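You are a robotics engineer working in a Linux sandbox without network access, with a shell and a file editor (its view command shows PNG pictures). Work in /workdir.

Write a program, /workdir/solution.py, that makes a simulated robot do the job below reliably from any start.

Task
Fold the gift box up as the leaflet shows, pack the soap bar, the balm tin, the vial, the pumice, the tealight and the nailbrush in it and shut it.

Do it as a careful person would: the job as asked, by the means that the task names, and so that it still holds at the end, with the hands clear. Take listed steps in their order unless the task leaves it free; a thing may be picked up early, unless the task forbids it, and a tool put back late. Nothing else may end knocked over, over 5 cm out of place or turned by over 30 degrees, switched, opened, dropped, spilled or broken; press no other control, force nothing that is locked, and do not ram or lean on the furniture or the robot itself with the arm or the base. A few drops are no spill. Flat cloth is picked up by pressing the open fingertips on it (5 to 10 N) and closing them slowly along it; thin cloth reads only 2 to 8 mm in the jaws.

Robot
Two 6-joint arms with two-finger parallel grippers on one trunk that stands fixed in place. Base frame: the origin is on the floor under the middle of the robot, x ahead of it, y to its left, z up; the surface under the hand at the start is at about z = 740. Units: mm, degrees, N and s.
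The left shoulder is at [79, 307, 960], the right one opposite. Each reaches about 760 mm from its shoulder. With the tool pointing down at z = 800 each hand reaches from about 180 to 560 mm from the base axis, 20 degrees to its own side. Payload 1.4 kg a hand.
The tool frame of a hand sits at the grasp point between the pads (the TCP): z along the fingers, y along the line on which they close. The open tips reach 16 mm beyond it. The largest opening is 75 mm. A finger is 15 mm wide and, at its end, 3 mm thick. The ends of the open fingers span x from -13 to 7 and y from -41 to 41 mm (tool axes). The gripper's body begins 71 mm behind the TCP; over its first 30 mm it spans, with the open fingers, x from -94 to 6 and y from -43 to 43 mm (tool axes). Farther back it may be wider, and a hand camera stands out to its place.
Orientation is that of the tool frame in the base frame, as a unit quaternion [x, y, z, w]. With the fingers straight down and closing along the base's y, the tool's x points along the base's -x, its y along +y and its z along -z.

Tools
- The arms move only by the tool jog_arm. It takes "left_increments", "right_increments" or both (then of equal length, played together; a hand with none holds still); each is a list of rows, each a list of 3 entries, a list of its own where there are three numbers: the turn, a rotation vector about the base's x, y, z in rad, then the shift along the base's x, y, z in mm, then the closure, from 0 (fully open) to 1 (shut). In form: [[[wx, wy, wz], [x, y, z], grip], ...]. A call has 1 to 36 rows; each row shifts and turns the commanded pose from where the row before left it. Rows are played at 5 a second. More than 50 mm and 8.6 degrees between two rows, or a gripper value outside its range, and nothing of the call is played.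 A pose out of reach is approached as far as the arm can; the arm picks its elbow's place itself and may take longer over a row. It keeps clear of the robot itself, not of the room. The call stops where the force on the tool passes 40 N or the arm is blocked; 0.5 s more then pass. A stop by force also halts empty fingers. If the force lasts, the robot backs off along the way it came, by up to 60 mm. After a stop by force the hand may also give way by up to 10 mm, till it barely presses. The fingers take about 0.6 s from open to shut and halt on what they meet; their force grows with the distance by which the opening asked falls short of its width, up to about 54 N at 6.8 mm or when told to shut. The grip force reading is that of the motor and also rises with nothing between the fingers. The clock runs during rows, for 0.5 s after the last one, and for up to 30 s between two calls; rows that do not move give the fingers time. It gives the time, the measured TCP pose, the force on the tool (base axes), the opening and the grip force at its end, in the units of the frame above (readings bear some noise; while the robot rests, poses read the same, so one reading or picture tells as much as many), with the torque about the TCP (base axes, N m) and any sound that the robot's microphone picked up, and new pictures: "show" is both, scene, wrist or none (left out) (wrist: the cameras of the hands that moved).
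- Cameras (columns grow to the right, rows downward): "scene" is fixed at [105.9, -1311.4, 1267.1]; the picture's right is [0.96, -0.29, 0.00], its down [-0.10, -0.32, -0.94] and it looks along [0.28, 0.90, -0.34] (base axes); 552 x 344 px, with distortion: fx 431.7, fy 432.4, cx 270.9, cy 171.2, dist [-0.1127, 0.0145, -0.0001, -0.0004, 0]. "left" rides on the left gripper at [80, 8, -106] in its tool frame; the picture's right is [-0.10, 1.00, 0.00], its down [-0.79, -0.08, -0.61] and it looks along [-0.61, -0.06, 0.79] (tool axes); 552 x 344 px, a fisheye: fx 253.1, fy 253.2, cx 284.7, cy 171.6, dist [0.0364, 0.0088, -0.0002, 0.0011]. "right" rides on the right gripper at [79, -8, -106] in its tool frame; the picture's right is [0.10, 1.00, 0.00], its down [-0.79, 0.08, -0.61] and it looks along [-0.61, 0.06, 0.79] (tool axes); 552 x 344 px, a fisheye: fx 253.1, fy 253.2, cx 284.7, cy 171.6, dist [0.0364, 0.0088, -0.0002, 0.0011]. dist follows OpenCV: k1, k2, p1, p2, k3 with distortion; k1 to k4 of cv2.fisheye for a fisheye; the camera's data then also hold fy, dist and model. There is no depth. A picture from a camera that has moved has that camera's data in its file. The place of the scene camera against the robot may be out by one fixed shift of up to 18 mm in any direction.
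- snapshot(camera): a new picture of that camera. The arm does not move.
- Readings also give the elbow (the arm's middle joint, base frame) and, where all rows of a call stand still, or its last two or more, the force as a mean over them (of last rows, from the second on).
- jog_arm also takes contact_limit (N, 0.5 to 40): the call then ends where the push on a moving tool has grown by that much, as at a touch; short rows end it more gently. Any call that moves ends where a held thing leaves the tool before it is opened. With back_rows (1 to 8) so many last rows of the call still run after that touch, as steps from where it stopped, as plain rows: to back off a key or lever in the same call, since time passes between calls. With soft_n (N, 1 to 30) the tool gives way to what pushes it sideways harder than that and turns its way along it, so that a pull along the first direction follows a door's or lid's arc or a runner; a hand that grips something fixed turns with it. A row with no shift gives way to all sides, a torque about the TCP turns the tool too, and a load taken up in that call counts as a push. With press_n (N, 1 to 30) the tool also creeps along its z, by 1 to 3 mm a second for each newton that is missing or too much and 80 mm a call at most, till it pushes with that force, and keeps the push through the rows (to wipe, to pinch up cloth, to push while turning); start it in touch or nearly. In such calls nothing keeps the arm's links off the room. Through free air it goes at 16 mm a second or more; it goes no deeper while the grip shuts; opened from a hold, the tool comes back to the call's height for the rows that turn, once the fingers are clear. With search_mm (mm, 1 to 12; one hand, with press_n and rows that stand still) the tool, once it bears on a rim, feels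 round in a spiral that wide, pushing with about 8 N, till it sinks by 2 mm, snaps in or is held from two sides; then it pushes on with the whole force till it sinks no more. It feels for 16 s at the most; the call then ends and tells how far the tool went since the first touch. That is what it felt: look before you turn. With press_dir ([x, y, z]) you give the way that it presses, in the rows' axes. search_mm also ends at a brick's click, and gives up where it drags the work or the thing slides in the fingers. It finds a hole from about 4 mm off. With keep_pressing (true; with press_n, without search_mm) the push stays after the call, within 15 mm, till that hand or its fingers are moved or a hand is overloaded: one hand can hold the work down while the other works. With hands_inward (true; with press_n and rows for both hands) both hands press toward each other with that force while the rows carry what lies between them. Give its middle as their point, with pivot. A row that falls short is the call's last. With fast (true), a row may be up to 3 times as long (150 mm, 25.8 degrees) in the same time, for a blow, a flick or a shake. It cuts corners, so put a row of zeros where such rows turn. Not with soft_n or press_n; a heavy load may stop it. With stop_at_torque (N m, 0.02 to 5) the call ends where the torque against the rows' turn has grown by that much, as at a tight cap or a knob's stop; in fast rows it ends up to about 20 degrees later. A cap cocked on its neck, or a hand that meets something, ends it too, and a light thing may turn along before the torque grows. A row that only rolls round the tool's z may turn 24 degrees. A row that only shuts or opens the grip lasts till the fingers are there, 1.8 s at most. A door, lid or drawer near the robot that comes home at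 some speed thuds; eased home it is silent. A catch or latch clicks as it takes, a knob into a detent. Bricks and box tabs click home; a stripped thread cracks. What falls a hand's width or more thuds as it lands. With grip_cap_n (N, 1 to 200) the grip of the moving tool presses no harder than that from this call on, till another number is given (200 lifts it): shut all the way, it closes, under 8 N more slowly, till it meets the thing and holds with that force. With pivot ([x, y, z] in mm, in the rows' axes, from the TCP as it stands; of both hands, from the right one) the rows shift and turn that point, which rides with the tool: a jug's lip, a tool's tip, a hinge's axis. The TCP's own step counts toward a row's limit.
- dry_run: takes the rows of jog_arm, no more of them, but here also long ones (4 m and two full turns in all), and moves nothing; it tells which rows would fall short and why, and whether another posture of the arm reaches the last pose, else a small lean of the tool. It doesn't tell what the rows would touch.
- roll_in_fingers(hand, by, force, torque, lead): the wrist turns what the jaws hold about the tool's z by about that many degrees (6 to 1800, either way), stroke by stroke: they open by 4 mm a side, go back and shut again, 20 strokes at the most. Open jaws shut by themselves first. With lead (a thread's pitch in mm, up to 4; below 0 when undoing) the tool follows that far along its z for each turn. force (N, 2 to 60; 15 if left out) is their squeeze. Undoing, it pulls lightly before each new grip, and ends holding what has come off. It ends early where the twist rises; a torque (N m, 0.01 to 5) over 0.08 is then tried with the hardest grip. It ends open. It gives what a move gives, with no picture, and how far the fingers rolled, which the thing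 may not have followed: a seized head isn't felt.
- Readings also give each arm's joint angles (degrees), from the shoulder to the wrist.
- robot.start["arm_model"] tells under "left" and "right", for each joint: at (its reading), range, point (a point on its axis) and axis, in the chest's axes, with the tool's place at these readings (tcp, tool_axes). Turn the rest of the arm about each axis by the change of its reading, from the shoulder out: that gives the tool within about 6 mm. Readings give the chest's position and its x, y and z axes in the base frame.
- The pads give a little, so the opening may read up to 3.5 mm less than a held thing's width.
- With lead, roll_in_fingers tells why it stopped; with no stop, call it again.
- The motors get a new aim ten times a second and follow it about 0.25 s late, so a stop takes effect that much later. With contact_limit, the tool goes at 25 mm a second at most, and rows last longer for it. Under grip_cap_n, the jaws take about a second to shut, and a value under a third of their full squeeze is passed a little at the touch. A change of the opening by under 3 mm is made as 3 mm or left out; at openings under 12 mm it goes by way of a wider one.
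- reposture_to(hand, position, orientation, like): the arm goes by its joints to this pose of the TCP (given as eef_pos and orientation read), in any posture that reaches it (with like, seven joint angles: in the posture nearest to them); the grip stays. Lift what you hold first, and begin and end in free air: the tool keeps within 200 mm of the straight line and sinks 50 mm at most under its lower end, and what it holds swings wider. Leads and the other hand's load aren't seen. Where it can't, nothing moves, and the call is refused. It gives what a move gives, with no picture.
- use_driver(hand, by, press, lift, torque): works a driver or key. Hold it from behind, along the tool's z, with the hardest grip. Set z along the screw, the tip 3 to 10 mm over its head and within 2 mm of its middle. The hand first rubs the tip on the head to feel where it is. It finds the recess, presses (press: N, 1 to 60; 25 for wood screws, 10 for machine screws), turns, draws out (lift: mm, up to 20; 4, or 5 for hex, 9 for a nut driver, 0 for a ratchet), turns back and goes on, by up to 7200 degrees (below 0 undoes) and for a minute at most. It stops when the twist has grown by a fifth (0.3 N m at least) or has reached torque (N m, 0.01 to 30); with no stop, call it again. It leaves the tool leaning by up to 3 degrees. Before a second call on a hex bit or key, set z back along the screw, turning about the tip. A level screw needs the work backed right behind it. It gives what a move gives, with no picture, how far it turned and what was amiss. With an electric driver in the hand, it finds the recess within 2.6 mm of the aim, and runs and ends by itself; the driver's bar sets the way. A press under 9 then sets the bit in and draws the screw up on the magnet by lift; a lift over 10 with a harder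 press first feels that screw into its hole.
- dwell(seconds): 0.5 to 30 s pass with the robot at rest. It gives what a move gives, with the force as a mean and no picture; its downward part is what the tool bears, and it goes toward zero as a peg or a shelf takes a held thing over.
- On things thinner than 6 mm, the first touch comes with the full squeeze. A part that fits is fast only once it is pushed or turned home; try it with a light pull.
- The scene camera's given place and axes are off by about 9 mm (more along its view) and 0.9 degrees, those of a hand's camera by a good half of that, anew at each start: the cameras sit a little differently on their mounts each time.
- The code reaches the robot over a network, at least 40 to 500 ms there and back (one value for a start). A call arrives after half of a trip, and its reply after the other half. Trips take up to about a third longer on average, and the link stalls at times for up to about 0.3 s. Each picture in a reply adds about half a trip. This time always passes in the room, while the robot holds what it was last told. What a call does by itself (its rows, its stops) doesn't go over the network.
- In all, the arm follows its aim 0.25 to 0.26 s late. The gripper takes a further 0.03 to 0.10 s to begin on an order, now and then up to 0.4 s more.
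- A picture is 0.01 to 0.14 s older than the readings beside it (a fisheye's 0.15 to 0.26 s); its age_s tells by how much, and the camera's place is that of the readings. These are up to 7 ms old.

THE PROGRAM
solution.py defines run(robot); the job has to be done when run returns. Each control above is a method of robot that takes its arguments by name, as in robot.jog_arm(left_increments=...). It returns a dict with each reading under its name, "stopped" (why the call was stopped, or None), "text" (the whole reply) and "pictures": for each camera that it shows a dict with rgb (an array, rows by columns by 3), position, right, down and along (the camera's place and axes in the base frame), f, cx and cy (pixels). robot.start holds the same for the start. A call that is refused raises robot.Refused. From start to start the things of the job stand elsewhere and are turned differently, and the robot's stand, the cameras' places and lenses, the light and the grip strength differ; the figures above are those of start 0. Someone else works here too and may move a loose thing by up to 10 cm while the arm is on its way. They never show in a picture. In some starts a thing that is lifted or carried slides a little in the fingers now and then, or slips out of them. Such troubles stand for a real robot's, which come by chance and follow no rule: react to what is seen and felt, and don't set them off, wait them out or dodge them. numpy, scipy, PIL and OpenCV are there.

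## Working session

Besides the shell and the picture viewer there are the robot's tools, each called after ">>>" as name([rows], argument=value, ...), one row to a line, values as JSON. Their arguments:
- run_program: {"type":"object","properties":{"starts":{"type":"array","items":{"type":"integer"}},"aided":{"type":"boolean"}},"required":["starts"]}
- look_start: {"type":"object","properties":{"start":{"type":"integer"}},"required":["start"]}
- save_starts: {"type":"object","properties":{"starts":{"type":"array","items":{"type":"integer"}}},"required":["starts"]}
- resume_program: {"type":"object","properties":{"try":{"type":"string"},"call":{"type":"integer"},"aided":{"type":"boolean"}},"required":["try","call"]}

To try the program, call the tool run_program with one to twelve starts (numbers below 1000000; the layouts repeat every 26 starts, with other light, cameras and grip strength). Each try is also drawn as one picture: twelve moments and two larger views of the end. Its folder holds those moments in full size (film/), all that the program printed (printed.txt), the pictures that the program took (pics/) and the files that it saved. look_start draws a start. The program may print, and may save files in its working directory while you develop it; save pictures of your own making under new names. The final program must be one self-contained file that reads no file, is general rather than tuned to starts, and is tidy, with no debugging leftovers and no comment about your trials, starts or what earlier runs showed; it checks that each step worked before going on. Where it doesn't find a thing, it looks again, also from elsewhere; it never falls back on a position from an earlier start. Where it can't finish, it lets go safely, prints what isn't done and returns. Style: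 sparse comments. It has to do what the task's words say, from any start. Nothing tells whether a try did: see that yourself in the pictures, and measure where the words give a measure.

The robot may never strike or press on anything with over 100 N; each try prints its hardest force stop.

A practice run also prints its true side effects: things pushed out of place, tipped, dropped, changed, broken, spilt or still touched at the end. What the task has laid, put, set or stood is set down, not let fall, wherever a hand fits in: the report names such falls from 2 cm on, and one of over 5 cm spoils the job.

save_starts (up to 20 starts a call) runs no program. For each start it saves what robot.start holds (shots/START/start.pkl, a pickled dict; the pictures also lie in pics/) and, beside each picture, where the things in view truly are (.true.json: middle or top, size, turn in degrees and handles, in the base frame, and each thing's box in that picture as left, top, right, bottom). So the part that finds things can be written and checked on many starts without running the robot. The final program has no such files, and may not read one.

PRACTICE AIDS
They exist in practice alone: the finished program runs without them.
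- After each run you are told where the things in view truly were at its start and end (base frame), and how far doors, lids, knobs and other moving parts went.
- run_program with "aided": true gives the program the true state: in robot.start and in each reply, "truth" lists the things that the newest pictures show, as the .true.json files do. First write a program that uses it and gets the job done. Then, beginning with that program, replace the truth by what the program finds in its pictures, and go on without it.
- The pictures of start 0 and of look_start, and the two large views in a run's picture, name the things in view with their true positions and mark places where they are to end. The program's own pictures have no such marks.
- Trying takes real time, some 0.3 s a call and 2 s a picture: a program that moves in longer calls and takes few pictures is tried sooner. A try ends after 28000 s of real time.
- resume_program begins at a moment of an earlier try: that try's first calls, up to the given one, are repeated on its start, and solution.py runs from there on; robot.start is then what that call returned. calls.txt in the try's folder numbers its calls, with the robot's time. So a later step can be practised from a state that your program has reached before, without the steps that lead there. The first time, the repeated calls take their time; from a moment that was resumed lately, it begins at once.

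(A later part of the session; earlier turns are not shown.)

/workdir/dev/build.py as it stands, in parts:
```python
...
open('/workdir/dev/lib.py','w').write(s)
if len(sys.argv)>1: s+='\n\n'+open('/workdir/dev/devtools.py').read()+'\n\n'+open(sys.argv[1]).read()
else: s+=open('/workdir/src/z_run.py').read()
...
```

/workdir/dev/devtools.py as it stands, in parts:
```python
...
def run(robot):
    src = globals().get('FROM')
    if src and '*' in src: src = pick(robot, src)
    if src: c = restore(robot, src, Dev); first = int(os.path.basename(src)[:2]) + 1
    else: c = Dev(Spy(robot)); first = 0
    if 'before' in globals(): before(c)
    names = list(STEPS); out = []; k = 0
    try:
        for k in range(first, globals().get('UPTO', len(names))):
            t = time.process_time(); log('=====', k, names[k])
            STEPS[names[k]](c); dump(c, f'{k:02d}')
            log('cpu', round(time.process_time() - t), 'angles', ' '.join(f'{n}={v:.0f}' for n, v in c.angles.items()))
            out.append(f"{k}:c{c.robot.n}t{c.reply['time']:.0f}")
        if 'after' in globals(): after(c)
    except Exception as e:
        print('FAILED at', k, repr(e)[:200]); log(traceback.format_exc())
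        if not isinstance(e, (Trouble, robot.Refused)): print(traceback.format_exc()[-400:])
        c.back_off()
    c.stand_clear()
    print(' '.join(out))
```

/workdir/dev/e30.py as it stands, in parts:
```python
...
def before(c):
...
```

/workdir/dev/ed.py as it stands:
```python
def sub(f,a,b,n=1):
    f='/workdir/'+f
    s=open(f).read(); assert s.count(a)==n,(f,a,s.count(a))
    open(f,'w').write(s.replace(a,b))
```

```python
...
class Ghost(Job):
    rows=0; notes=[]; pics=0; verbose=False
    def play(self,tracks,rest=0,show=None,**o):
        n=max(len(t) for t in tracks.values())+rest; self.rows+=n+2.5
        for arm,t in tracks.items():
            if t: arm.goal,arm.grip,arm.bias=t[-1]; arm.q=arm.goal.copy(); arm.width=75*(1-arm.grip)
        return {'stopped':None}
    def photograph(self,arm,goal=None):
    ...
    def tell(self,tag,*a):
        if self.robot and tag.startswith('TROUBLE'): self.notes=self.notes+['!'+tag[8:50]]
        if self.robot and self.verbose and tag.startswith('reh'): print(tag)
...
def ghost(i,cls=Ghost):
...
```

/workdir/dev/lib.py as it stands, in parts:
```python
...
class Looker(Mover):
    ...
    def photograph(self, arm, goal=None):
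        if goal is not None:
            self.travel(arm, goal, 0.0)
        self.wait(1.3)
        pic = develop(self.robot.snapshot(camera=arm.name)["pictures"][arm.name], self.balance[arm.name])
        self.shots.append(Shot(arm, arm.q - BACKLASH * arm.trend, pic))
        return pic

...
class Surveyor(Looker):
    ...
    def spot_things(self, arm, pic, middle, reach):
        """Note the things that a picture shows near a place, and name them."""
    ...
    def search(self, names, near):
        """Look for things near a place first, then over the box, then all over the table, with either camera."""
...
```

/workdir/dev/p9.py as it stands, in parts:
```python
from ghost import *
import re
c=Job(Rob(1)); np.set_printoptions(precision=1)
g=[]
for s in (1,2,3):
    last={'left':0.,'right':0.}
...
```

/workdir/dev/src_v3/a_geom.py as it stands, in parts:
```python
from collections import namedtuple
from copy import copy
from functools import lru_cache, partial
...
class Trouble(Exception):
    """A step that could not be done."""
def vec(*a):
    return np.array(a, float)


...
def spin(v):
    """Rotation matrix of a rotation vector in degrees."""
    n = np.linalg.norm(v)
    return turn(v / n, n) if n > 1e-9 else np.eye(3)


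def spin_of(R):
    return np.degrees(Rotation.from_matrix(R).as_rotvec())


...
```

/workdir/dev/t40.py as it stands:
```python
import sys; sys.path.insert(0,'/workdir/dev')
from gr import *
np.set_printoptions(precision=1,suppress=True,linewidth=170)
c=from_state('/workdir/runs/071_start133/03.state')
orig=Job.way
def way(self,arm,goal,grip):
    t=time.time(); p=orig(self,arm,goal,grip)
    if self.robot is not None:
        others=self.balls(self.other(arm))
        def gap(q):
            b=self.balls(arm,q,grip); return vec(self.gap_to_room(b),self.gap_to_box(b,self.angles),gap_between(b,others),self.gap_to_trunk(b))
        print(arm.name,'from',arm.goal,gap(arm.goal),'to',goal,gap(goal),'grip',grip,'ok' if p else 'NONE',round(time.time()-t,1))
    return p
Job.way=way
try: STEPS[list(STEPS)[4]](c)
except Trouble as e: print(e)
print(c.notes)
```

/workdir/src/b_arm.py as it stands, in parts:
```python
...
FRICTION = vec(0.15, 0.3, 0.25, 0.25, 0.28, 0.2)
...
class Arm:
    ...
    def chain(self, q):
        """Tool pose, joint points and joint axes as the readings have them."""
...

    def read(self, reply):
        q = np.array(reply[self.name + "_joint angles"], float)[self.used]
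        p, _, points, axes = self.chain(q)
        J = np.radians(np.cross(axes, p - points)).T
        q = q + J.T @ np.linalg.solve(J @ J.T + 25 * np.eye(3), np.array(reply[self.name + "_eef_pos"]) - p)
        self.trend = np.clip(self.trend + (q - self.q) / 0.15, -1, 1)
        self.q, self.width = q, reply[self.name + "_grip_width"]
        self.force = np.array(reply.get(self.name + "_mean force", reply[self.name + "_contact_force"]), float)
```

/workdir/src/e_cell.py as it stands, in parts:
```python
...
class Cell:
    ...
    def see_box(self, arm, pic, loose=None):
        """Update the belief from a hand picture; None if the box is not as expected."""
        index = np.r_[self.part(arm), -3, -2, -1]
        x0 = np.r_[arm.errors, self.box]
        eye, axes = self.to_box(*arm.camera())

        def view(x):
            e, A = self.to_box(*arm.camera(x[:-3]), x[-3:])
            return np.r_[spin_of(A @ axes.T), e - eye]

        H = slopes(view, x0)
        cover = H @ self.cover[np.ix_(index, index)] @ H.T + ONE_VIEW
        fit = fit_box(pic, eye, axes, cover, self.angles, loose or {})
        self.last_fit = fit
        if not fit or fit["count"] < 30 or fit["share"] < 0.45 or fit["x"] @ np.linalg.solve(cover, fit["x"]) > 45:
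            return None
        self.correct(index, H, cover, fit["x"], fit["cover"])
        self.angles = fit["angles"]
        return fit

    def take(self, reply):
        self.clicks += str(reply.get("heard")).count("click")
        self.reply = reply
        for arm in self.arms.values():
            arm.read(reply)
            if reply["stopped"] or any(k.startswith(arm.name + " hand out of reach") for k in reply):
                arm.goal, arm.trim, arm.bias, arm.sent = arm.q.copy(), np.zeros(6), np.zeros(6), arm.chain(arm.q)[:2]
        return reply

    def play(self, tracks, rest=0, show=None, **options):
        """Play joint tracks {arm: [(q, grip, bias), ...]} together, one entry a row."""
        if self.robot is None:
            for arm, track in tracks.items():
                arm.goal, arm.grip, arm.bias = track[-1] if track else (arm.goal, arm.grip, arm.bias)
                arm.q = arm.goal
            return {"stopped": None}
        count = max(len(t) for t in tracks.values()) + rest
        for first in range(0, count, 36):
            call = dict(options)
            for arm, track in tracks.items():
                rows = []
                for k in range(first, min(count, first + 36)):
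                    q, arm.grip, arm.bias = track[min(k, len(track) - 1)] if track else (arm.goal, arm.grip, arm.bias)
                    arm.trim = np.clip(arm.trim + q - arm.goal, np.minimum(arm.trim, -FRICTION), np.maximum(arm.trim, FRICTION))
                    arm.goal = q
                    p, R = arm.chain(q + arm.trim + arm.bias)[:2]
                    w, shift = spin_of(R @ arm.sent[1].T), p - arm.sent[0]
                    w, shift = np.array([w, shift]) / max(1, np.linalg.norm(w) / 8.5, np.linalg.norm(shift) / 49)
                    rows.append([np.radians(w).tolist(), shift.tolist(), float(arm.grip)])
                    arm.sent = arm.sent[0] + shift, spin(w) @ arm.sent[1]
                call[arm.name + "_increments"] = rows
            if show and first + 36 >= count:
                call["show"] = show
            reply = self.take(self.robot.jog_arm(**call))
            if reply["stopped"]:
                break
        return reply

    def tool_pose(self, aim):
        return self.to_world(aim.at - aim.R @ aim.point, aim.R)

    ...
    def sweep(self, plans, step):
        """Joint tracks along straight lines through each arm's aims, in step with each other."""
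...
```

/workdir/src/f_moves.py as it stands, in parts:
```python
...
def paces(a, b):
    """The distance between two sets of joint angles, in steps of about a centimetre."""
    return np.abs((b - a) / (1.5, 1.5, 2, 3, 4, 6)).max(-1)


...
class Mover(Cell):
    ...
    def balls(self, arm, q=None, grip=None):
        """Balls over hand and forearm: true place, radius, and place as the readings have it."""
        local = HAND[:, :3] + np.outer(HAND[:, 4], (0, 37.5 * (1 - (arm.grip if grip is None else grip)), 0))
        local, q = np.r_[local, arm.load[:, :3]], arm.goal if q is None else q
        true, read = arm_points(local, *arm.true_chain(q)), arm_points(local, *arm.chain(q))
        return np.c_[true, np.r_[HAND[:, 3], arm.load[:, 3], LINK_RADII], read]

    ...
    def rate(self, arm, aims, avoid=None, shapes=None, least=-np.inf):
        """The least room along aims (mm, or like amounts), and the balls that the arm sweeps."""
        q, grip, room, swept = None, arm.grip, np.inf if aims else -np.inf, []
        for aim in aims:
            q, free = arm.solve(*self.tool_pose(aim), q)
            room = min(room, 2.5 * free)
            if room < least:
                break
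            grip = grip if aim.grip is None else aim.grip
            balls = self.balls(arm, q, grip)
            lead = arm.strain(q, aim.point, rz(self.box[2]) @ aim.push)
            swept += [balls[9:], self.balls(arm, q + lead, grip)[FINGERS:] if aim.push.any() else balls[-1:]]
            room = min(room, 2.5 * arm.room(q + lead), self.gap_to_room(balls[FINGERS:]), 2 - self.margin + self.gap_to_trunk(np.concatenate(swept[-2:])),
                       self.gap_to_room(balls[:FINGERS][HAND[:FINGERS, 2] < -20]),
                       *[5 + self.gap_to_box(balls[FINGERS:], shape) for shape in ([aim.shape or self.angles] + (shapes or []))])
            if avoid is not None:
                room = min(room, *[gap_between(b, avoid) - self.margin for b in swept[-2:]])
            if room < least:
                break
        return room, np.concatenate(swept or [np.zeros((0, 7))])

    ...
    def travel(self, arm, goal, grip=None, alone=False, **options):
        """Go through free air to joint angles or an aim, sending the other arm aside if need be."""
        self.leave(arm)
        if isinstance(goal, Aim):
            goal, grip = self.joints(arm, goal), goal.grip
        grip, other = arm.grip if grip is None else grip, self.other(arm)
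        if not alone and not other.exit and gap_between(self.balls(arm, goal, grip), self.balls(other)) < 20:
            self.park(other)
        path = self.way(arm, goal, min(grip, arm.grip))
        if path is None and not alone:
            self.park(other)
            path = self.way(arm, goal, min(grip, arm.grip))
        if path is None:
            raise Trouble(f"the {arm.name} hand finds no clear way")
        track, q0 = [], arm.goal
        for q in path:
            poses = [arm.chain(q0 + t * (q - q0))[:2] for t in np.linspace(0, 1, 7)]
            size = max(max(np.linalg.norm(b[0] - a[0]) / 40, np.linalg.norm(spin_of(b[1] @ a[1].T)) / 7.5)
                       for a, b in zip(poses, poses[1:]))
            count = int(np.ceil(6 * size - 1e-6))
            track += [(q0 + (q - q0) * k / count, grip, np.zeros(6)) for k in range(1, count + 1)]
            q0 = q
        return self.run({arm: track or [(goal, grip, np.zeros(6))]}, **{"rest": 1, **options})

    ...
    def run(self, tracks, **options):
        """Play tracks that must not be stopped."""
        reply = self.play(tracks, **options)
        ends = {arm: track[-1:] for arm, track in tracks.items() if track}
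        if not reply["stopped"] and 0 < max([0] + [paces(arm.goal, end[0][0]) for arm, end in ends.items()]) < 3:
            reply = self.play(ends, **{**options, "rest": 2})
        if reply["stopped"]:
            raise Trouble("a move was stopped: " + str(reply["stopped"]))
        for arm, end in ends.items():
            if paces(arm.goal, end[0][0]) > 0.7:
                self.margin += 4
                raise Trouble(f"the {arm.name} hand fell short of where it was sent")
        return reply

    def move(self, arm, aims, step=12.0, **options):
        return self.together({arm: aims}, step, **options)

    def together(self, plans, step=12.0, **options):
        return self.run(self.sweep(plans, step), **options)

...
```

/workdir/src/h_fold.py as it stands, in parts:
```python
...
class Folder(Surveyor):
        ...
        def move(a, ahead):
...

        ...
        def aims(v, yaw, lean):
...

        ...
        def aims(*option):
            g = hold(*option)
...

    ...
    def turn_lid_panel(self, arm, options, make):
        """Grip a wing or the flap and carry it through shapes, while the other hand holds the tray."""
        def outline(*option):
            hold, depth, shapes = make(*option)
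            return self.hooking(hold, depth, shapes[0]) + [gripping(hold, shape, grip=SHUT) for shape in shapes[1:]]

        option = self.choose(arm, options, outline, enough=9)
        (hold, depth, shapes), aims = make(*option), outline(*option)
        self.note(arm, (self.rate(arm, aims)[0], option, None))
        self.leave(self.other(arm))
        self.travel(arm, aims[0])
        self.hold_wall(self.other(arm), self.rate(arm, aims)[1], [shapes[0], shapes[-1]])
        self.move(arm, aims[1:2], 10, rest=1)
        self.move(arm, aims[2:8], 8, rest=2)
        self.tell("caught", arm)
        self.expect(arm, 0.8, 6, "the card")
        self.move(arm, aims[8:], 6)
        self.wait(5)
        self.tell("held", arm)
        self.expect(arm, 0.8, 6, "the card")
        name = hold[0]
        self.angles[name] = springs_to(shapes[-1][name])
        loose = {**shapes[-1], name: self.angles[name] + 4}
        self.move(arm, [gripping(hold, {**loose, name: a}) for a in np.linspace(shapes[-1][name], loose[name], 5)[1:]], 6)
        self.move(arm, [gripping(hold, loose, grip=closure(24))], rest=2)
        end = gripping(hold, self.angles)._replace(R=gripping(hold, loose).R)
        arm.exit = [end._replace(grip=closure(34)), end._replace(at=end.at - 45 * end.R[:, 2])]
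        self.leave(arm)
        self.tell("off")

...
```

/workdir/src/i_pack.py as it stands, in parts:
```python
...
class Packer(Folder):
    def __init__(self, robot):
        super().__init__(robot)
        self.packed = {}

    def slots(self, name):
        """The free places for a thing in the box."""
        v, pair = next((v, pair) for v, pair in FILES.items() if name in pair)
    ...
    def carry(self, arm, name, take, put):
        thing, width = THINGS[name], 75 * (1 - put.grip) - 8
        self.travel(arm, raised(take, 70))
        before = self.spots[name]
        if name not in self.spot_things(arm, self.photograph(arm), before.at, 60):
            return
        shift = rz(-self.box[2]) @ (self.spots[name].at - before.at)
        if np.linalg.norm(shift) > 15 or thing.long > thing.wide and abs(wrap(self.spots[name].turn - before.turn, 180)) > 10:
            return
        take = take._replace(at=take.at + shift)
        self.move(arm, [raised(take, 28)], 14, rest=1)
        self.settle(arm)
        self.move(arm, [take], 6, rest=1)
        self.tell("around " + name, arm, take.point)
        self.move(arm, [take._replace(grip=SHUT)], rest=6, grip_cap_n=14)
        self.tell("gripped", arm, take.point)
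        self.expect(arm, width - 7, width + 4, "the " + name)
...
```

```bash
cd /workdir && for s in 138 104 120 123 115; do echo "#### $s"; sed -n '/===== 7/,/===== 9/p' runs/071_start$s/log.txt | cut -c1-150 | grep -v CHECKP | grep -v '^cpu' | grep -v '^hold' | head -70; done
```

```text
#### 138
===== 7 fold the wings
 plan left [0, -10] None 12
 saw 400 right 330,-30,-0 d2.6,-1.4,-0.2 n194 0.85 back=45±0.8(44) lid=16±1.2(17)
 plan right [40, 20] None 7
 plan left [0, -30, 55] None 11
caught t1045 c407 r tip[71,-133,158] lag[4,-3,1] P[-0.5,0.2,-0.1] w2.0 box[329.0,-29.0,0.0] z743.0 tilt1 
held t1058 c409 r tip[51,-77,155] lag[0,1,1] P[0.2,-0.4,-1.1] w2.0 box[328.0,-30.0,0.0] z744.0 tilt2 wingR=145 flap=-6 lid=23
off t1069 c413 box[328.0,-30.0,0.0] z744.0 tilt2 wingR=85 lid=17
 saw 416 right 330,-32,-0 d2.3,-1.7,-0.5 n181 0.84 back=48±1.2 lid=14±1.5 wingR=85±4.0(85)
 plan left [40, 10] None 7
 plan right [0, -30, 55] None 11
caught t1102 c425 l tip[104,130,173] lag[19,-0,15] P[-1.4,-1.1,-3.4] w0.0 box[330.0,-31.0,-1.0] 
TROUBLE the left hand does not feel the card between its fingers t1102 c425 
 saw 432 left 327,-37,-0 d2.7,0.3,-0.3 n214 0.81 back=45±0.9(44) lid=16±1.3(17) wingL=6±2.1(1)
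 plan left [40, 10] None 6
 plan right [0, -30, 55] None 11
caught t1143 c439 l tip[92,131,160] lag[7,1,1] P[-0.9,0.2,0.3] w2.0 box[325.0,-37.0,-1.0] z743.0 tilt1 
held t1157 c441 l tip[73,79,158] lag[4,1,-1] P[-0.5,-0.0,-1.1] w2.0 box[324.0,-35.0,0.0] z744.0 tilt2 wingL=144 lid=18 flap=-6
off t1167 c445 box[323.0,-36.0,0.0] z743.0 tilt1 wingL=84 flap=-1
 saw 448 left 325,-36,-0 d1.8,0.4,-0.3 n191 0.81 back=45±1.1 lid=15±1.4 wingL=85±4.0(84)
===== 8 fold the flap
 plan left [135, 0, 15, -1, 115, 48] None 20
 plan right [0, -30, 55] None 11
caught t1207 c458 l tip[18,1,194] lag[4,1,0] P[-0.8,0.3,-0.2] w2.0 box[324.0,-37.0,-1.0] flap=1 lid=28
held t1223 c461 l tip[196,-1,139] lag[0,-1,-0] P[-0.9,0.4,0.3] w2.0 box[325.0,-37.0,-1.0] flap=131 lid=18
off t1232 c465 flap=77 lid=16
 saw 471 right 328,-39,-1 d2.9,-1.5,-0.3 n223 0.90 back=36±1.2 lid=15±1.7(16) flap=82±1.1(77)
===== 9 pack the things
#### 104
===== 7 fold the wings
 plan right [40, 20] None 7
 plan left [0, -30, 55] None 11
TROUBLE the left hand does not feel the card between its fingers t708 c316 
 saw 323 right 349,12,-1 d79.1,-48.4,33.6 n63 0.17 back=81±1.7(44) lid=39±1.8(20) wingR=0±4.0(1)
 saw 326 right 349,12,-1 d79.1,-48.4,33.6 n7 0.03 back=81±2.8(44) lid=39±2.8(20) wingR=0±1.7(1)
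 saw 329 right 349,12,-1 d79.1,-48.4,33.6 n37 0.13 back=81±1.6(44) lid=39±1.5(20) wingR=0±2.1(1)
 saw 345 right 276,60,-30 d6.0,0.0,5.0 n25 0.10 back=81±2.2(44) lid=39±2.4(20) wingR=0±3.7(1)
 saw 348 right 276,60,-30 d6.0,0.0,5.0 n6 0.05 back=81±3.1(44) lid=39±3.8(20) wingR=0±4.0(1)
TROUBLE the box does not look as it should t770 c348 lid=20
 saw 351 right 276,60,-30 d6.0,0.0,5.0 n250 0.83 back=81±0.8(44) lid=39±1.0(20) wingR=0±4.0(1)
 saw 354 right 276,60,-30 d6.0,0.0,5.0 n9 0.03 back=81±2.8(44) lid=39±3.0(20) wingR=0±4.0(1)
 saw 357 right 268,61,-35 d-1.9,0.6,0.3 n221 0.90 back=46±0.9(44) lid=18±1.1(20) wingR=5±1.9(1)
 plan left [0, 5] None 12
 saw 373 right 339,-2,0 d-1.1,1.3,0.1 n199 0.86 back=44±0.8(44) lid=19±1.1(20)
 plan right [40, 20] None 7
 plan left [0, -30, 55] None 11
caught t846 c383 r tip[65,-131,153] lag[-2,-1,-3] P[-1.2,-1.5,2.8] w0.0 box[348.0,-8.0,0.0] z745.0 tilt2 
TROUBLE the right hand does not feel the card between its fingers t846 c383 box[348.0,-8.0,0.0] z745.0 tilt2 
 saw 390 right 346,-7,1 d-1.6,0.7,-0.4 n194 0.82 back=39±1.0 lid=16±1.4(17) wingR=5±3.1(1)
 plan left [0, -10] None 12
 saw 407 right 336,-1,0 d-0.5,0.5,0.1 n202 0.84 back=39±0.9(38) lid=17±1.3(17)
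 plan right [40, 20] None 7
 plan left [0, -30, 55] None 11
caught t915 c417 r tip[72,-130,157] lag[6,-0,1] P[-2.1,-1.4,2.4] w2.2 box[345.0,-7.0,0.0] z745.0 tilt2 lid=22
held t928 c419 r tip[55,-87,156] lag[5,-9,2] P[-1.5,1.2,-0.4] w2.2 box[343.0,-8.0,0.0] z745.0 tilt2 wingR=146 flap=-14
off t937 c423 box[343.0,-8.0,0.0] z745.0 tilt2 wingR=85 lid=19
 saw 426 right 340,-7,-1 d-2.6,0.7,-0.6 n157 0.75 back=48±1.3 lid=17±1.7 wingR=85±4.0(85)
 plan left [40, 20] None 7
 plan right [0, -30, 55] None 11
caught t970 c437 l tip[74,133,149] lag[8,3,-7] P[-4.9,3.4,4.8] w2.2 box[342.0,-11.0,-1.0] z742.0 tilt1 
held t983 c439 l tip[59,74,146] lag[8,-5,-8] P[-0.4,-0.3,-0.3] w2.2 box[342.0,-10.0,-1.0] z742.0 tilt1 wingL=145 lid=28 flap=-5
off t991 c443 box[342.0,-10.0,-1.0] z742.0 tilt1 wingL=85 lid=19
 saw 446 left 342,-9,-1 d0.3,1.0,0.4 n260 0.86 back=45±1.0 lid=17±1.4 wingL=85±4.0(85)
===== 8 fold the flap
 plan right [135, 35, 0, 1, 115, 48] None 13
 plan left [0, -30, 55] None 11
TROUBLE the left hand does not feel the card between its fingers t1022 c456 
 saw 464 right 342,-9,-1 d-28.7,77.0,-12.6 n20 0.10 back=45±2.0 lid=17±3.0(17) flap=0±4.0
 saw 467 right 370,-85,12 d-0.5,1.3,-0.0 n155 0.80 back=39±1.5 lid=18±2.3(17) flap=-9±2.5
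 plan left [0, -10] None 12
 saw 485 right 339,-0,0 d-1.6,-0.2,0.0 n213 0.83 back=38±1.1(38) lid=18±1.5(17)
 plan right [135, 0, 15, 1, 115, 48] None 10
 plan left [0, -30, 55] None 11
caught t1106 c496 r tip[14,0,193] lag[-0,0,-1] P[0.1,-0.2,-1.3] w2.2 box[350.0,-5.0,0.0] z745.0 tilt3 flap=-4 lid=31
held t1120 c499 r tip[195,3,149] lag[-1,3,10] P[0.3,-0.2,-1.1] w2.2 box[349.0,-5.0,1.0] z745.0 tilt2 flap=128 lid=24 wingR=81
off t1128 c503 box[349.0,-5.0,1.0] z745.0 tilt2 flap=75 lid=20
 saw 509 right 348,-4,0 d-1.4,0.8,0.3 n206 0.80 back=38±1.1 lid=19±1.5(19) flap=76±1.0(75)
===== 9 pack the things
#### 120
===== 7 fold the wings
 plan left [0, -10] None 12
 saw 336 right 338,-1,-5 d-5.6,-1.6,-0.1 n212 0.84 back=45±0.8(44) lid=18±1.1(19)
 plan right [40, 10] None 7
 plan left [0, -30, 55] None 11
caught t758 c346 r tip[101,-126,173] lag[16,4,15] P[-1.3,0.1,-2.6] w0.0 box[350.0,2.0,-5.0] z743.0 tilt1 wingR=3
TROUBLE the right hand does not feel the card between its fingers t758 c346 box[350.0,2.0,-5.0] z743.0 tilt1 
 saw 353 right 345,-1,-5 d-4.6,-2.9,-0.5 n231 0.85 back=45±0.9(43) lid=16±1.3(18) wingR=10±1.9(1)
 plan right [40, 10] None 7
 plan left [0, -30, 55] None 11
caught t795 c363 r tip[85,-131,156] lag[0,-1,-2] P[-0.4,-0.7,1.2] w0.0 box[358.0,3.0,-4.0] z745.0 tilt3 
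TROUBLE the right hand does not feel the card between its fingers t795 c363 box[358.0,3.0,-4.0] z745.0 tilt3 
 saw 370 right 352,-0,-4 d-5.8,-3.2,-0.1 n227 0.86 back=40±0.9 lid=16±1.3(16) wingR=6±2.3(1)
 plan right [40, 10] None 7
 plan left [0, -30, 55] None 11
caught t833 c380 r tip[93,-130,160] lag[7,-0,2] P[-1.3,-0.7,0.9] w2.2 box[365.0,3.0,-4.0] z745.0 tilt3 lid=17
held t846 c382 r tip[74,-80,159] lag[5,-2,1] P[-0.8,0.1,-1.2] w2.2 box[363.0,1.0,-5.0] z746.0 tilt3 wingR=144 flap=-8
off t855 c386 box[363.0,1.0,-5.0] z746.0 tilt3 wingR=84 flap=-1
 saw 389 right 354,-1,-5 d-8.6,-2.5,0.2 n201 0.71 back=47±1.3 lid=19±1.7 wingR=85±4.0(84)
 plan left [0, -10] None 12
 saw 407 right 343,-2,0 d-5.5,-2.0,0.2 n235 0.88 back=43±1.0 lid=16±1.3(18)
 plan left [40, 20] None 7
 plan right [0, -30, 55] None 11
caught t916 c414 l tip[73,132,151] lag[6,2,-5] P[-4.2,3.1,4.2] w2.2 box[348.0,0.0,0.0] lid=31
held t928 c416 l tip[58,79,149] lag[7,0,-5] P[-0.6,-1.2,0.6] w2.2 box[348.0,0.0,0.0] z742.0 tilt1 wingL=146 lid=26 flap=-10
off t937 c420 box[348.0,0.0,0.0] z742.0 tilt1 wingL=85 lid=18
 saw 423 left 343,-0,-1 d-5.4,-0.3,-0.6 n174 0.85 back=45±1.0 lid=15±1.4 wingL=85±4.0(85)
===== 8 fold the flap
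 plan right [135, 0, 15, 1, 115, 48] None 15
 plan left [0, -30, 55] None 11
caught t980 c436 r tip[16,0,195] lag[2,0,1] P[0.3,0.1,-1.7] w2.2 box[353.0,2.0,-1.0] z745.0 tilt3 lid=30
held t995 c439 r tip[196,0,145] lag[-0,0,6] P[-0.2,-0.1,-0.5] w2.2 box[352.0,2.0,-1.0] z744.0 tilt2 flap=130 lid=21
off t1002 c443 box[352.0,2.0,-1.0] z744.0 tilt2 flap=76 lid=18
 saw 449 right 347,-0,-1 d-6.3,-2.4,0.4 n231 0.83 back=38±1.1 lid=16±1.6(18) flap=81±1.2(76)
===== 9 pack the things
#### 123
===== 7 fold the wings
 plan right [40, 20] None 7
 plan left [0, -30, 55] None 9
caught t772 c326 r tip[67,-131,157] lag[1,-1,0] P[-0.5,-0.5,0.8] w0.0 box[345.0,3.0,1.0] z743.0 tilt2 
TROUBLE the right hand does not feel the card between its fingers t772 c326 box[345.0,3.0,1.0] z743.0 tilt2 
 saw 333 right 340,2,1 d-4.8,-1.6,-1.1 n188 0.90 back=42±1.0(39) lid=8±1.4(10) wingR=0±3.9(0)
 plan right [40, 20] None 7
 plan left [0, -30, 55] None 9
caught t810 c340 r tip[69,-131,156] lag[2,-1,-0] P[-0.8,-0.7,1.3] w2.1 box[346.0,4.0,2.0] z744.0 tilt2 lid=19
held t822 c342 r tip[51,-80,153] lag[0,-1,-1] P[-0.2,-0.1,-0.4] w2.1 box[345.0,3.0,1.0] z744.0 tilt2 wingR=146 top=91 flap=-11
off t832 c346 box[345.0,3.0,2.0] z744.0 tilt2 wingR=85 lid=11
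 saw 349 right 339,1,1 d-6.0,-1.7,-1.3 n186 0.85 back=46±1.1 lid=9±1.4 wingR=85±4.0(85)
 plan left [40, 20] None 7
 plan right [0, -30, 55] None 11
caught t863 c358 l tip[68,131,156] lag[2,1,-1] P[-1.3,1.1,1.7] w2.1 box[345.0,2.0,1.0] z743.0 tilt1 lid=20
held t876 c360 l tip[50,80,153] lag[-1,2,-1] P[-0.1,0.2,-0.6] w2.1 box[345.0,2.0,1.0] z743.0 tilt1 wingL=145 flap=-8
off t885 c364 box[345.0,2.0,1.0] z743.0 tilt1 wingL=85 lid=11
 saw 367 left 338,3,1 d-6.9,0.6,-0.4 n178 0.85 back=44±1.1 lid=9±1.6 wingL=85±4.0(85)
===== 8 fold the flap
 plan left [135, 0, 15, -1, 115, 48] None 9
 plan right [0, -30, 55] None 11
caught t920 c377 l tip[16,1,196] lag[2,1,2] P[0.2,-0.3,-1.7] w2.1 box[345.0,2.0,0.0] z743.0 tilt1 flap=2 lid=22
held t935 c380 l tip[195,-1,142] lag[-1,-1,3] P[0.1,0.2,-0.7] w2.1 box[345.0,2.0,0.0] z743.0 tilt1 flap=132 lid=14
off t942 c384 box[345.0,2.0,0.0] z743.0 tilt1 flap=77 lid=12
 saw 390 left 340,3,-0 d-5.3,-0.1,-0.1 n222 0.93 back=41±1.1(38) lid=8±1.6(11) flap=82±1.0(77)
===== 9 pack the things
#### 115
===== 7 fold the wings
 plan right [40, 10] None 7
 plan left [0, -30, 55] None 11
caught t828 c322 r tip[87,-131,158] lag[1,-1,-0] P[-0.3,-0.5,0.6] w0.0 box[349.0,-5.0,-5.0] z743.0 tilt1 
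TROUBLE the right hand does not feel the card between its fingers t828 c322 box[349.0,-5.0,-5.0] z743.0 tilt1 
 saw 329 right 342,-1,-5 d-6.6,3.5,0.5 n173 0.82 back=41±1.0(40) lid=15±1.3(16) wingR=4±2.8(1)
 plan right [40, 10] None 7
 plan left [0, -30, 55] None 11
caught t869 c337 r tip[92,-131,160] lag[6,-1,2] P[-0.8,-0.1,0.4] w2.0 box[353.0,-5.0,-5.0] z744.0 tilt2 
held t882 c339 r tip[73,-79,159] lag[4,-1,1] P[-0.7,-0.2,-1.1] w2.0 box[352.0,-6.0,-5.0] z744.0 tilt2 wingR=146 lid=19 flap=-9
off t892 c343 box[352.0,-6.0,-5.0] z744.0 tilt2 wingR=85 flap=-1
 saw 346 right 344,-3,-5 d-8.4,3.0,0.0 n169 0.82 back=47±1.2 lid=15±1.4 wingR=85±4.0(85)
 plan left [0, -10] None 12
 saw 362 right 343,-1,-0 d-6.9,3.4,-0.1 n196 0.83 back=44±1.0(42) lid=14±1.4(16)
 plan left [40, 20] None 7
 plan right [0, -15, 55] None 8
caught t960 c369 l tip[69,135,152] lag[3,5,-5] P[-3.3,1.7,4.3] w2.0 box[350.0,-4.0,-1.0] z742.0 tilt1 
held t973 c371 l tip[54,78,149] lag[3,-1,-5] P[-0.6,-0.2,1.5] w2.0 box[350.0,-3.0,0.0] z743.0 tilt1 wingL=145 lid=24 flap=-7
off t983 c375 box[349.0,-3.0,-1.0] z743.0 tilt1 wingL=85 lid=16
 saw 378 left 343,1,-0 d-6.0,3.9,0.6 n237 0.83 back=44±1.0 lid=14±1.4 wingL=85±4.0(85)
===== 8 fold the flap
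 plan left [135, 0, 15, -1, 115, 48] None 13
 plan right [0, -30, 55] None 11
caught t1019 c387 l tip[18,3,189] lag[3,3,-5] P[-2.1,0.2,-0.3] w2.0 box[349.0,-3.0,-1.0] z742.0 tilt1 flap=2 lid=28
held t1034 c390 l tip[198,1,139] lag[2,1,-0] P[-0.3,-0.3,-2.2] w2.0 box[349.0,-4.0,-1.0] flap=134 lid=19
off t1043 c394 flap=79 lid=16
 saw 400 left 344,1,-1 d-5.9,4.2,0.1 n266 0.86 back=38±1.1(35) lid=11±1.6(16) flap=79±4.0(79)
===== 9 pack the things
```

```bash
cd /workdir && cp -r src dev/src_bak_073 && cat dev/ed.py && grep -h ">>" runs/071_start*/log.txt | sed -E 's/>> [0-9]+ //; s/[0-9]+(\.[0-9]+)?/N/g' | sort | uniq -c | sort -rn | head -20; grep -n "show" src/*.py
```

```text
def sub(f,a,b,n=1):
    f='/workdir/'+f
    s=open(f).read(); assert s.count(a)==n,(f,a,s.count(a))
    open(f,'w').write(s.replace(a,b))
     17    stopped in row N (right hand): the held thing left the tool; the commanded pose is now the measured one
     10    heard: click, click
      8    right hand out of reach, approached as far as the arm can: row N (row N: the arm would meet the robot's body; short by N mm and N degrees)
      7    stopped in row N (left hand): the arm was blocked (hand on something outside); the commanded pose is now the measured one
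      1    stopped in row N (left hand): the held thing left the tool; the commanded pose is now the measured one
src/e_cell.py:73:        """Bring the box's place and loose creases (name: spread) near to what a hand picture shows."""
src/e_cell.py:113:    def play(self, tracks, rest=0, show=None, **options):
src/e_cell.py:135:            if show and first + 36 >= count:
src/e_cell.py:136:                call["show"] = show
src/g_look.py:16:    """A picture's colours at places on a level plane, and which of them it shows from steeply enough."""
src/g_look.py:62:            rgb, shown = from_above(pic, arm.camera(q=q), GRID, z)
src/g_look.py:63:            vote = judge(rgb, pic) * shown
src/g_survey.py:58:    rgb, shown = from_above(pic, camera, square(middle[:2], reach + 38, cell), middle[2] + thing.mark)
src/g_survey.py:59:    ways = edge_ways(np.array([*tints(rgb), 0.5 * np.log(rgb.mean(-1) + 20)]), cell, 0.012) * shown[..., None]
src/g_survey.py:60:    likes = [likeness(rgb, part[0], pic.white) * shown for part in thing.parts]
src/g_survey.py:118:        """Note the things that a picture shows near a place, and name them."""
```

```bash
cd /workdir && cat > dev/p1.py <<'E'
import sys; sys.path.insert(0,'/workdir/dev')
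from ed import sub
s=open('/workdir/src/e_cell.py').read()
a=s.index("    def take(self, reply):"); b=s.index("    def tool_pose(self, aim):")
new='''    def take(self, reply):
        self.clicks += str(reply.get("heard")).count("click")
        self.reply = reply
        for arm in self.arms.values():
            arm.read(reply)
        return reply

    def command_anew(self, arm):
        """A stop resets the commanded pose to one that the readings do not tell."""
        p, R = arm.sent
        with suppress(self.robot.Refused):
            self.take(self.robot.reposture_to(hand=arm.name, position=p.tolist(), orientation=Rotation.from_matrix(R).as_quat().tolist(),
                                              like=self.reply[arm.name + "_joint angles"]))

    def play(self, tracks, rest=0, slipping=False, **options):
        """Play joint tracks {arm: [(q, grip, bias), ...]} together, one entry a row; gives the reason for a stop, if any."""
        if self.robot is None:
            for arm, track in tracks.items():
                arm.goal, arm.grip, arm.bias = track[-1] if track else (arm.goal, arm.grip, arm.bias)
                arm.q = arm.goal
            return None
        first, count = 0, max(len(t) for t in tracks.values()) + rest
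        while first < count:
            rows, states = {arm: [] for arm in tracks}, []
            for k in range(first, min(count, first + 36)):
                for arm, track in tracks.items():
                    rows[arm].append(arm.row_to(*track[min(k, len(track) - 1)] if track else (arm.goal, arm.grip, arm.bias)))
                states.append([(arm.goal, arm.trim, arm.bias, arm.sent) for arm in self.arms.values()])
            reply = self.take(self.robot.jog_arm(**{arm.name + "_increments": rows[arm] for arm in tracks}, **options))
            slipped = slipping and re.search(r"row (\\d+)[^\\n]*held thing left", reply["text"])
            played = int(slipped[1]) if slipped else len(states)
            for arm, state in zip(self.arms.values(), states[played - 1]):
                if slipped:
                    arm.goal, arm.trim, arm.bias, arm.sent = state
                    self.command_anew(arm)
                elif reply["stopped"] or any(key.startswith(arm.name + " hand out of reach") for key in reply):
                    arm.goal, arm.trim, arm.bias, arm.sent = arm.q, np.zeros(6), np.zeros(6), arm.chain(arm.q)[:2]
                    self.command_anew(arm)
            if reply["stopped"] and not slipped:
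                return str(reply["stopped"])
            first += played

'''
open('/workdir/src/e_cell.py','w').write(s[:a]+new+s[b:])
sub('src/b_arm.py','''    def read(self, reply):''','''    def row_to(self, q, grip, bias):
        """The row that leads on to joint angles, ahead of them by the bias and by what friction holds back."""
        self.trim = np.clip(self.trim + q - self.goal, np.minimum(self.trim, -FRICTION), np.maximum(self.trim, FRICTION))
        self.goal, self.grip, self.bias = q, grip, bias
        p, R = self.chain(q + self.trim + bias)[:2]
        w, shift = spin_of(R @ self.sent[1].T), p - self.sent[0]
        w, shift = np.array([w, shift]) / max(1, np.linalg.norm(w) / 8.5, np.linalg.norm(shift) / 49)
        self.sent = self.sent[0] + shift, spin(w) @ self.sent[1]
        return [np.radians(w).tolist(), shift.tolist(), float(grip)]

    def read(self, reply):''')
sub('src/b_arm.py','''        self.force = np.array(reply.get(self.name + "_mean force", reply[self.name + "_contact_force"]), float)
''','')
sub('src/a_geom.py','from collections import namedtuple\n','import re\nfrom collections import namedtuple\nfrom contextlib import suppress\n')
sub('src/f_moves.py','''        reply = self.play(tracks, **options)
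        ends = {arm: track[-1:] for arm, track in tracks.items() if track}
        if not reply["stopped"] and 0 < max([0] + [paces(arm.goal, end[0][0]) for arm, end in ends.items()]) < 3:
            reply = self.play(ends, **{**options, "rest": 2})
        if reply["stopped"]:
            raise Trouble("a move was stopped: " + str(reply["stopped"]))
''','''        stopped = self.play(tracks, **options)
        ends = {arm: track[-1:] for arm, track in tracks.items() if track}
        if not stopped and 0 < max([0] + [paces(arm.goal, end[0][0]) for arm, end in ends.items()]) < 3:
            stopped = self.play(ends, **{**options, "rest": 2})
        if stopped:
            raise Trouble("a move was stopped: " + stopped)
''')
sub('src/f_moves.py','''                raise Trouble(f"the {arm.name} hand fell short of where it was sent")
        return reply
''','''                raise Trouble(f"the {arm.name} hand fell short of where it was sent")
''')
sub('src/f_moves.py','''        return self.together({arm: aims}, step, **options)''','''        self.together({arm: aims}, step, **options)''')
sub('src/f_moves.py','''        return self.run(self.sweep(plans, step), **options)''','''        self.run(self.sweep(plans, step), **options)''')
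sub('src/f_moves.py','''        return self.run({arm: track or''','''        self.run({arm: track or''')
sub('src/f_moves.py','''        for aim in aims:
            for _ in range(3):
                stopped = self.play(self.sweep({arm: [aim]}, step), **options)["stopped"]
                if not stopped:
                    break
                if "held thing" not in stopped:
                    raise Trouble("a move was stopped: " + stopped)
''','''        for aim in aims:
            stopped = self.play(self.sweep({arm: [aim]}, step), slipping=True, **options)
            if stopped:
                raise Trouble("a move was stopped: " + stopped)
''')
# open fingers count only near the start of a way
sub('src/f_moves.py','''            balls = self.balls(arm, q, grip)
            return vec(self.gap_to_room''','''            balls = self.balls(arm, q, min(grip, arm.grip) if paces(q, arm.goal) < min(10, paces(q, goal)) else grip)
            return vec(self.gap_to_room''')
sub('src/f_moves.py','self.way(arm, goal, min(grip, arm.grip))','self.way(arm, goal, grip)',2)
sub('dev/ghost.py',"return {'stopped':None}","return None")
sub('dev/ghost.py',"def play(self,tracks,rest=0,show=None,**o)","def play(self,tracks,rest=0,**o)")
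E
python dev/p1.py && python dev/build.py && OMP_NUM_THREADS=1 python dev/t40.py 2>&1 | head -30; grep -n "stopped\"\]" src/*.py
```

```text
left from [ 46.5  42.2  67.   74.3  88.4 -32.1] [135.3 121.6 204.2 125.8] to [ 60.6  24.6 109.   55.5  77.7 -27.2] [ 19.   14.4 242.1   5.9] grip 1.0 ok 0.0
right from [-12.   0.  90.  75.  90.   0.] [288.3 251.1 242.1 137.8] to [ 29.2  48.2  76.9  59.5  62.5 -12.6] [ 64.3  47.4  69.8 131.1] grip 1.0 ok 0.1
right from [ 29.2  48.2  76.9  59.5  62.5 -12.6] [ 64.3  48.1   3.7 131.1] to [ 19.1  11.4 140.   16.5  54.5  72.1] [88.4 36.4 14.7 81. ] grip 1.0 ok 0.1
right from [ 19.1  11.4 140.   16.5  54.5  72.1] [88.4 36.4 43.2 81. ] to [-12.   0.  90.  75.  90.   0.] [288.3 247.2 245.4 137.8] grip 1.0 ok 0.1
left from [ 52.6  30.6 102.5  50.3  88.3 -34.6] [ 61.3  35.9 245.4  54.3] to [ 45.2  38.3  65.2  80.   88.4 -33.3] [172.4 123.9 219.2 125.3] grip 0.0 ok 0.0
['l8']
src/e_cell.py:139:                elif reply["stopped"] or any(key.startswith(arm.name + " hand out of reach") for key in reply):
src/e_cell.py:142:            if reply["stopped"] and not slipped:
src/e_cell.py:143:                return str(reply["stopped"])
```

```bash
cd /workdir && cat > dev/p2.py <<'E'
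import sys; sys.path.insert(0,'/workdir/dev')
from ed import sub
sub('src/i_pack.py','''        if name not in self.spot_things(arm, self.photograph(arm), before.at, 60):
            return
''','''        if name not in self.spot_things(arm, self.photograph(arm), before.at, 60):
            hidden, self.hidden_at = np.linalg.norm(before.at - self.hidden_at) < 12, before.at
            if not hidden:
                return
''')
sub('src/i_pack.py','''        self.packed = {}
''','''        self.packed = {}
        # Where a thing was out of sight from just above it; if it lies there still, the lid is in the way.
        self.hidden_at = np.zeros(3)
''')
sub('src/h_fold.py','''        self.move(arm, aims[1:2], 10, rest=1)
        self.move(arm, aims[2:8], 8, rest=2)
''','''        self.move(arm, aims[1:2], 10, rest=1)
        self.tell("behind", arm, aims[1].point)
        self.move(arm, aims[2:6], 8, rest=1)
        self.tell("drawn", arm, aims[5].point)
        self.move(arm, aims[6:8], 8, rest=2)
''')
sub('dev/devtools.py',"    if 'before' in globals(): before(c)\n","""    if src:
        c.__dict__.setdefault('hidden_at', np.zeros(3))
        for a in c.arms.values(): c.command_anew(a)
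    if 'before' in globals(): before(c)
""")
E
python dev/p2.py; cat > dev/e39.py <<'E'
FROM='/workdir/runs/071_start*/06.state'
UPTO=9
E
python dev/build.py dev/e39.py
```

```text
(no output)
```

>>> resume_program(try="071_start120", call=320, aided=true)

```text
start 120: the program ran to its end; ended at 928 s after 87 calls; force stops 0; side effects: none; picture: runs/074_start120/film.png
truly, at the start (base frame, mm): gift box middle [340.0, -57.0, 741.0], turned -94.0 degrees; soap bar middle [382.0, 328.0, 757.0], turned -130.0 degrees; gift box inside top [341.0, -57.0, 743.0], turned -94.0 degrees; balm tin middle [443.0, 269.0, 757.0], turned -144.0 degrees; vial middle [503.0, 210.0, 757.0], turned -137.0 degrees; pumice middle [396.0, -337.0, 757.0], turned 94.0 degrees; tealight middle [479.0, -319.0, 756.0], turned 102.0 degrees; nailbrush middle [562.0, -301.0, 757.0], turned 108.0 degrees; gift box left side middle [349.0, 74.0, 741.0], turned to 0.0 degrees (shut 90.0, open 0.0); gift box left front ear middle [247.0, 81.0, 741.0], turned to -0.0 degrees (shut 90.0, open 0.0); muslin middle [505.0, -603.0, 754.0], its own corners [[494.0, -533.0, 741.0], [440.0, -578.0, 741.0], [534.0, -641.0, 767.0], [579.0, -571.0, 741.0]], 22% lying open; gift box left back ear middle [449.0, 67.0, 741.0], turned to 0.0 degrees (shut 90.0, open 0.0); gift box front wall middle [239.0, -50.0, 741.0], turned to -0.0 degrees (shut 90.0, open 0.0); soap board middle [443.0, 269.0, 744.0], turned -134.0 degrees; gift box wall top middle [211.0, -48.0, 741.0], turned to -0.0 degrees (shut 90.0, open 0.0); gift box inner wall middle [184.0, -46.0, 741.0], turned to -0.0 degrees (shut 90.0, open 0.0)
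truly, at the end (base frame, mm): gift box middle [347.0, 3.0, 741.0], turned -91.0 degrees; soap bar middle [382.0, 328.0, 757.0], turned -130.0 degrees; gift box inside top [348.0, 3.0, 743.0], turned -91.0 degrees; balm tin middle [443.0, 269.0, 757.0], turned -144.0 degrees; vial middle [503.0, 210.0, 757.0], turned -137.0 degrees; pumice middle [396.0, -337.0, 757.0], turned 94.0 degrees; tealight middle [479.0, -319.0, 756.0], turned 102.0 degrees; nailbrush middle [562.0, -301.0, 757.0], turned 108.0 degrees; soap board middle [443.0, 269.0, 744.0], turned -134.0 degrees; brush board middle [479.0, -319.0, 744.0], turned 102.0 degrees; yellow t-shirt middle [492.0, 531.0, 773.0], its own corners (two of the hem, then the upper outer ends) [[507.0, 575.0, 741.0], [512.0, 520.0, 741.0], [511.0, 432.0, 741.0], [441.0, 576.0, 741.0]], the middle of its top edge [490.0, 501.0, 797.0], 19% lying open; gift box left lid wing middle [507.0, 104.0, 832.0], turned to 84.7 degrees (shut 90.0, open 0.0); gift box left side middle [349.0, 109.0, 766.0], turned to 89.0 degrees (shut 90.0, open 0.0); gift box right lid wing middle [503.0, -104.0, 833.0], turned to 84.4 degrees (shut 90.0, open 0.0); gift box right side middle [345.0, -104.0, 766.0], turned to 89.0 degrees (shut 90.0, open 0.0); gift box left back ear middle [422.0, 81.0, 766.0], turned to 88.1 degrees (shut 90.0, open 0.0)
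truly, parts that move: gift box left side turns from 90 (shut) to 0 (open) degrees: 0 at the start, 0 to 148.6 on the way, 89 at the end; gift box left front ear turns from 90 (shut) to 0 (open) degrees: -0 at the start, -35.4 to 146.5 on the way, 89.6 at the end; gift box left back ear turns from 90 (shut) to 0 (open) degrees: 0 at the start, -35.3 to 148.7 on the way, 88.1 at the end; gift box front wall turns from 90 (shut) to 0 (open) degrees: -0 at the start, -0 to 90.6 on the way, 89.4 at the end; gift box wall top turns from 90 (shut) to 0 (open) degrees: -0 at the start, -0 to 98.3 on the way, 85.9 at the end; gift box inner wall turns from 90 (shut) to 0 (open) degrees: -0 at the start, -0 to 110.5 on the way, 93.2 at the end; gift box right side turns from 90 (shut) to 0 (open) degrees: 0 at the start, 0 to 147.4 on the way, 89 at the end; gift box right front ear turns from 90 (shut) to 0 (open) degrees: -0 at the start, -30.5 to 146.6 on the way, 89.6 at the end
7:c383t860 8:c406t924
```

>>> resume_program(try="071_start123", call=317, aided=true)

```text
start 123: the program ran to its end; ended at 965 s after 79 calls; force stops 0; side effects: none; picture: runs/075_start123/film.png
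truly, at the start (base frame, mm): gift box middle [340.0, 47.0, 741.0], turned -87.0 degrees; soap bar middle [338.0, 305.0, 757.0], turned -76.0 degrees; gift box inside top [342.0, 47.0, 743.0], turned -87.0 degrees; balm tin middle [421.0, 320.0, 757.0], turned -90.0 degrees; vial middle [504.0, 335.0, 757.0], turned -83.0 degrees; pumice middle [472.0, -416.0, 757.0], turned 176.0 degrees; tealight middle [465.0, -332.0, 756.0], turned -176.0 degrees; nailbrush middle [459.0, -247.0, 757.0], turned -170.0 degrees; gift box right side middle [347.0, -84.0, 741.0], turned to 0.0 degrees (shut 90.0, open 0.0); gift box right back ear middle [448.0, -79.0, 741.0], turned to 0.0 degrees (shut 90.0, open 0.0); gift box right front ear middle [245.0, -89.0, 741.0], turned to -0.0 degrees (shut 90.0, open 0.0); gift box left side middle [334.0, 178.0, 741.0], turned to 0.0 degrees (shut 90.0, open 0.0); gift box left front ear middle [232.0, 172.0, 741.0], turned to -0.0 degrees (shut 90.0, open 0.0); gift box front wall middle [239.0, 42.0, 741.0], turned to -0.0 degrees (shut 90.0, open 0.0); gift box wall top middle [211.0, 40.0, 741.0], turned to -0.0 degrees (shut 90.0, open 0.0); gift box left back ear middle [435.0, 182.0, 741.0], turned to 0.0 degrees (shut 90.0, open 0.0)
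truly, at the end (base frame, mm): gift box middle [343.0, 7.0, 741.0], turned -89.0 degrees; soap bar middle [338.0, 305.0, 757.0], turned -76.0 degrees; gift box inside top [344.0, 7.0, 743.0], turned -89.0 degrees; balm tin middle [421.0, 320.0, 757.0], turned -90.0 degrees; vial middle [504.0, 335.0, 757.0], turned -83.0 degrees; pumice middle [472.0, -416.0, 757.0], turned 176.0 degrees; tealight middle [465.0, -332.0, 756.0], turned -176.0 degrees; nailbrush middle [459.0, -247.0, 757.0], turned -170.0 degrees; soap board middle [421.0, 320.0, 744.0], turned -80.0 degrees; brush board middle [465.0, -332.0, 744.0], turned -176.0 degrees; gift box left lid wing middle [498.0, 113.0, 835.0], turned to 84.7 degrees (shut 90.0, open 0.0); gift box left side middle [340.0, 113.0, 766.0], turned to 89.3 degrees (shut 90.0, open 0.0); gift box right lid wing middle [502.0, -94.0, 835.0], turned to 84.7 degrees (shut 90.0, open 0.0); gift box right side middle [345.0, -100.0, 766.0], turned to 89.3 degrees (shut 90.0, open 0.0); yellow t-shirt middle [492.0, 581.0, 773.0], its own corners (two of the hem, then the upper outer ends) [[507.0, 625.0, 741.0], [512.0, 570.0, 741.0], [511.0, 482.0, 741.0], [441.0, 626.0, 741.0]], the middle of its top edge [490.0, 551.0, 797.0], 19% lying open; muslin middle [505.0, -553.0, 754.0], its own corners [[494.0, -483.0, 741.0], [440.0, -528.0, 741.0], [534.0, -591.0, 767.0], [579.0, -521.0, 741.0]], 22% lying open
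truly, parts that move: gift box right side turns from 90 (shut) to 0 (open) degrees: 0 at the start, 0 to 148.1 on the way, 89.3 at the end; gift box right back ear turns from 90 (shut) to 0 (open) degrees: 0 at the start, -33.2 to 149.4 on the way, 88.7 at the end; gift box right front ear turns from 90 (shut) to 0 (open) degrees: -0 at the start, -33.2 to 146.9 on the way, 89.6 at the end; gift box left side turns from 90 (shut) to 0 (open) degrees: 0 at the start, 0 to 147.6 on the way, 89.3 at the end; gift box left front ear turns from 90 (shut) to 0 (open) degrees: -0 at the start, -31.4 to 147 on the way, 89.6 at the end; gift box front wall turns from 90 (shut) to 0 (open) degrees: -0 at the start, -0 to 90.6 on the way, 89.4 at the end; gift box wall top turns from 90 (shut) to 0 (open) degrees: -0 at the start, -0 to 98.4 on the way, 90 at the end; gift box left back ear turns from 90 (shut) to 0 (open) degrees: 0 at the start, -31.3 to 145.8 on the way, 86.4 at the end
  c329 TROUBLE the right hand does not feel the card between its fingers
7:c372t894 8:c395t960
```

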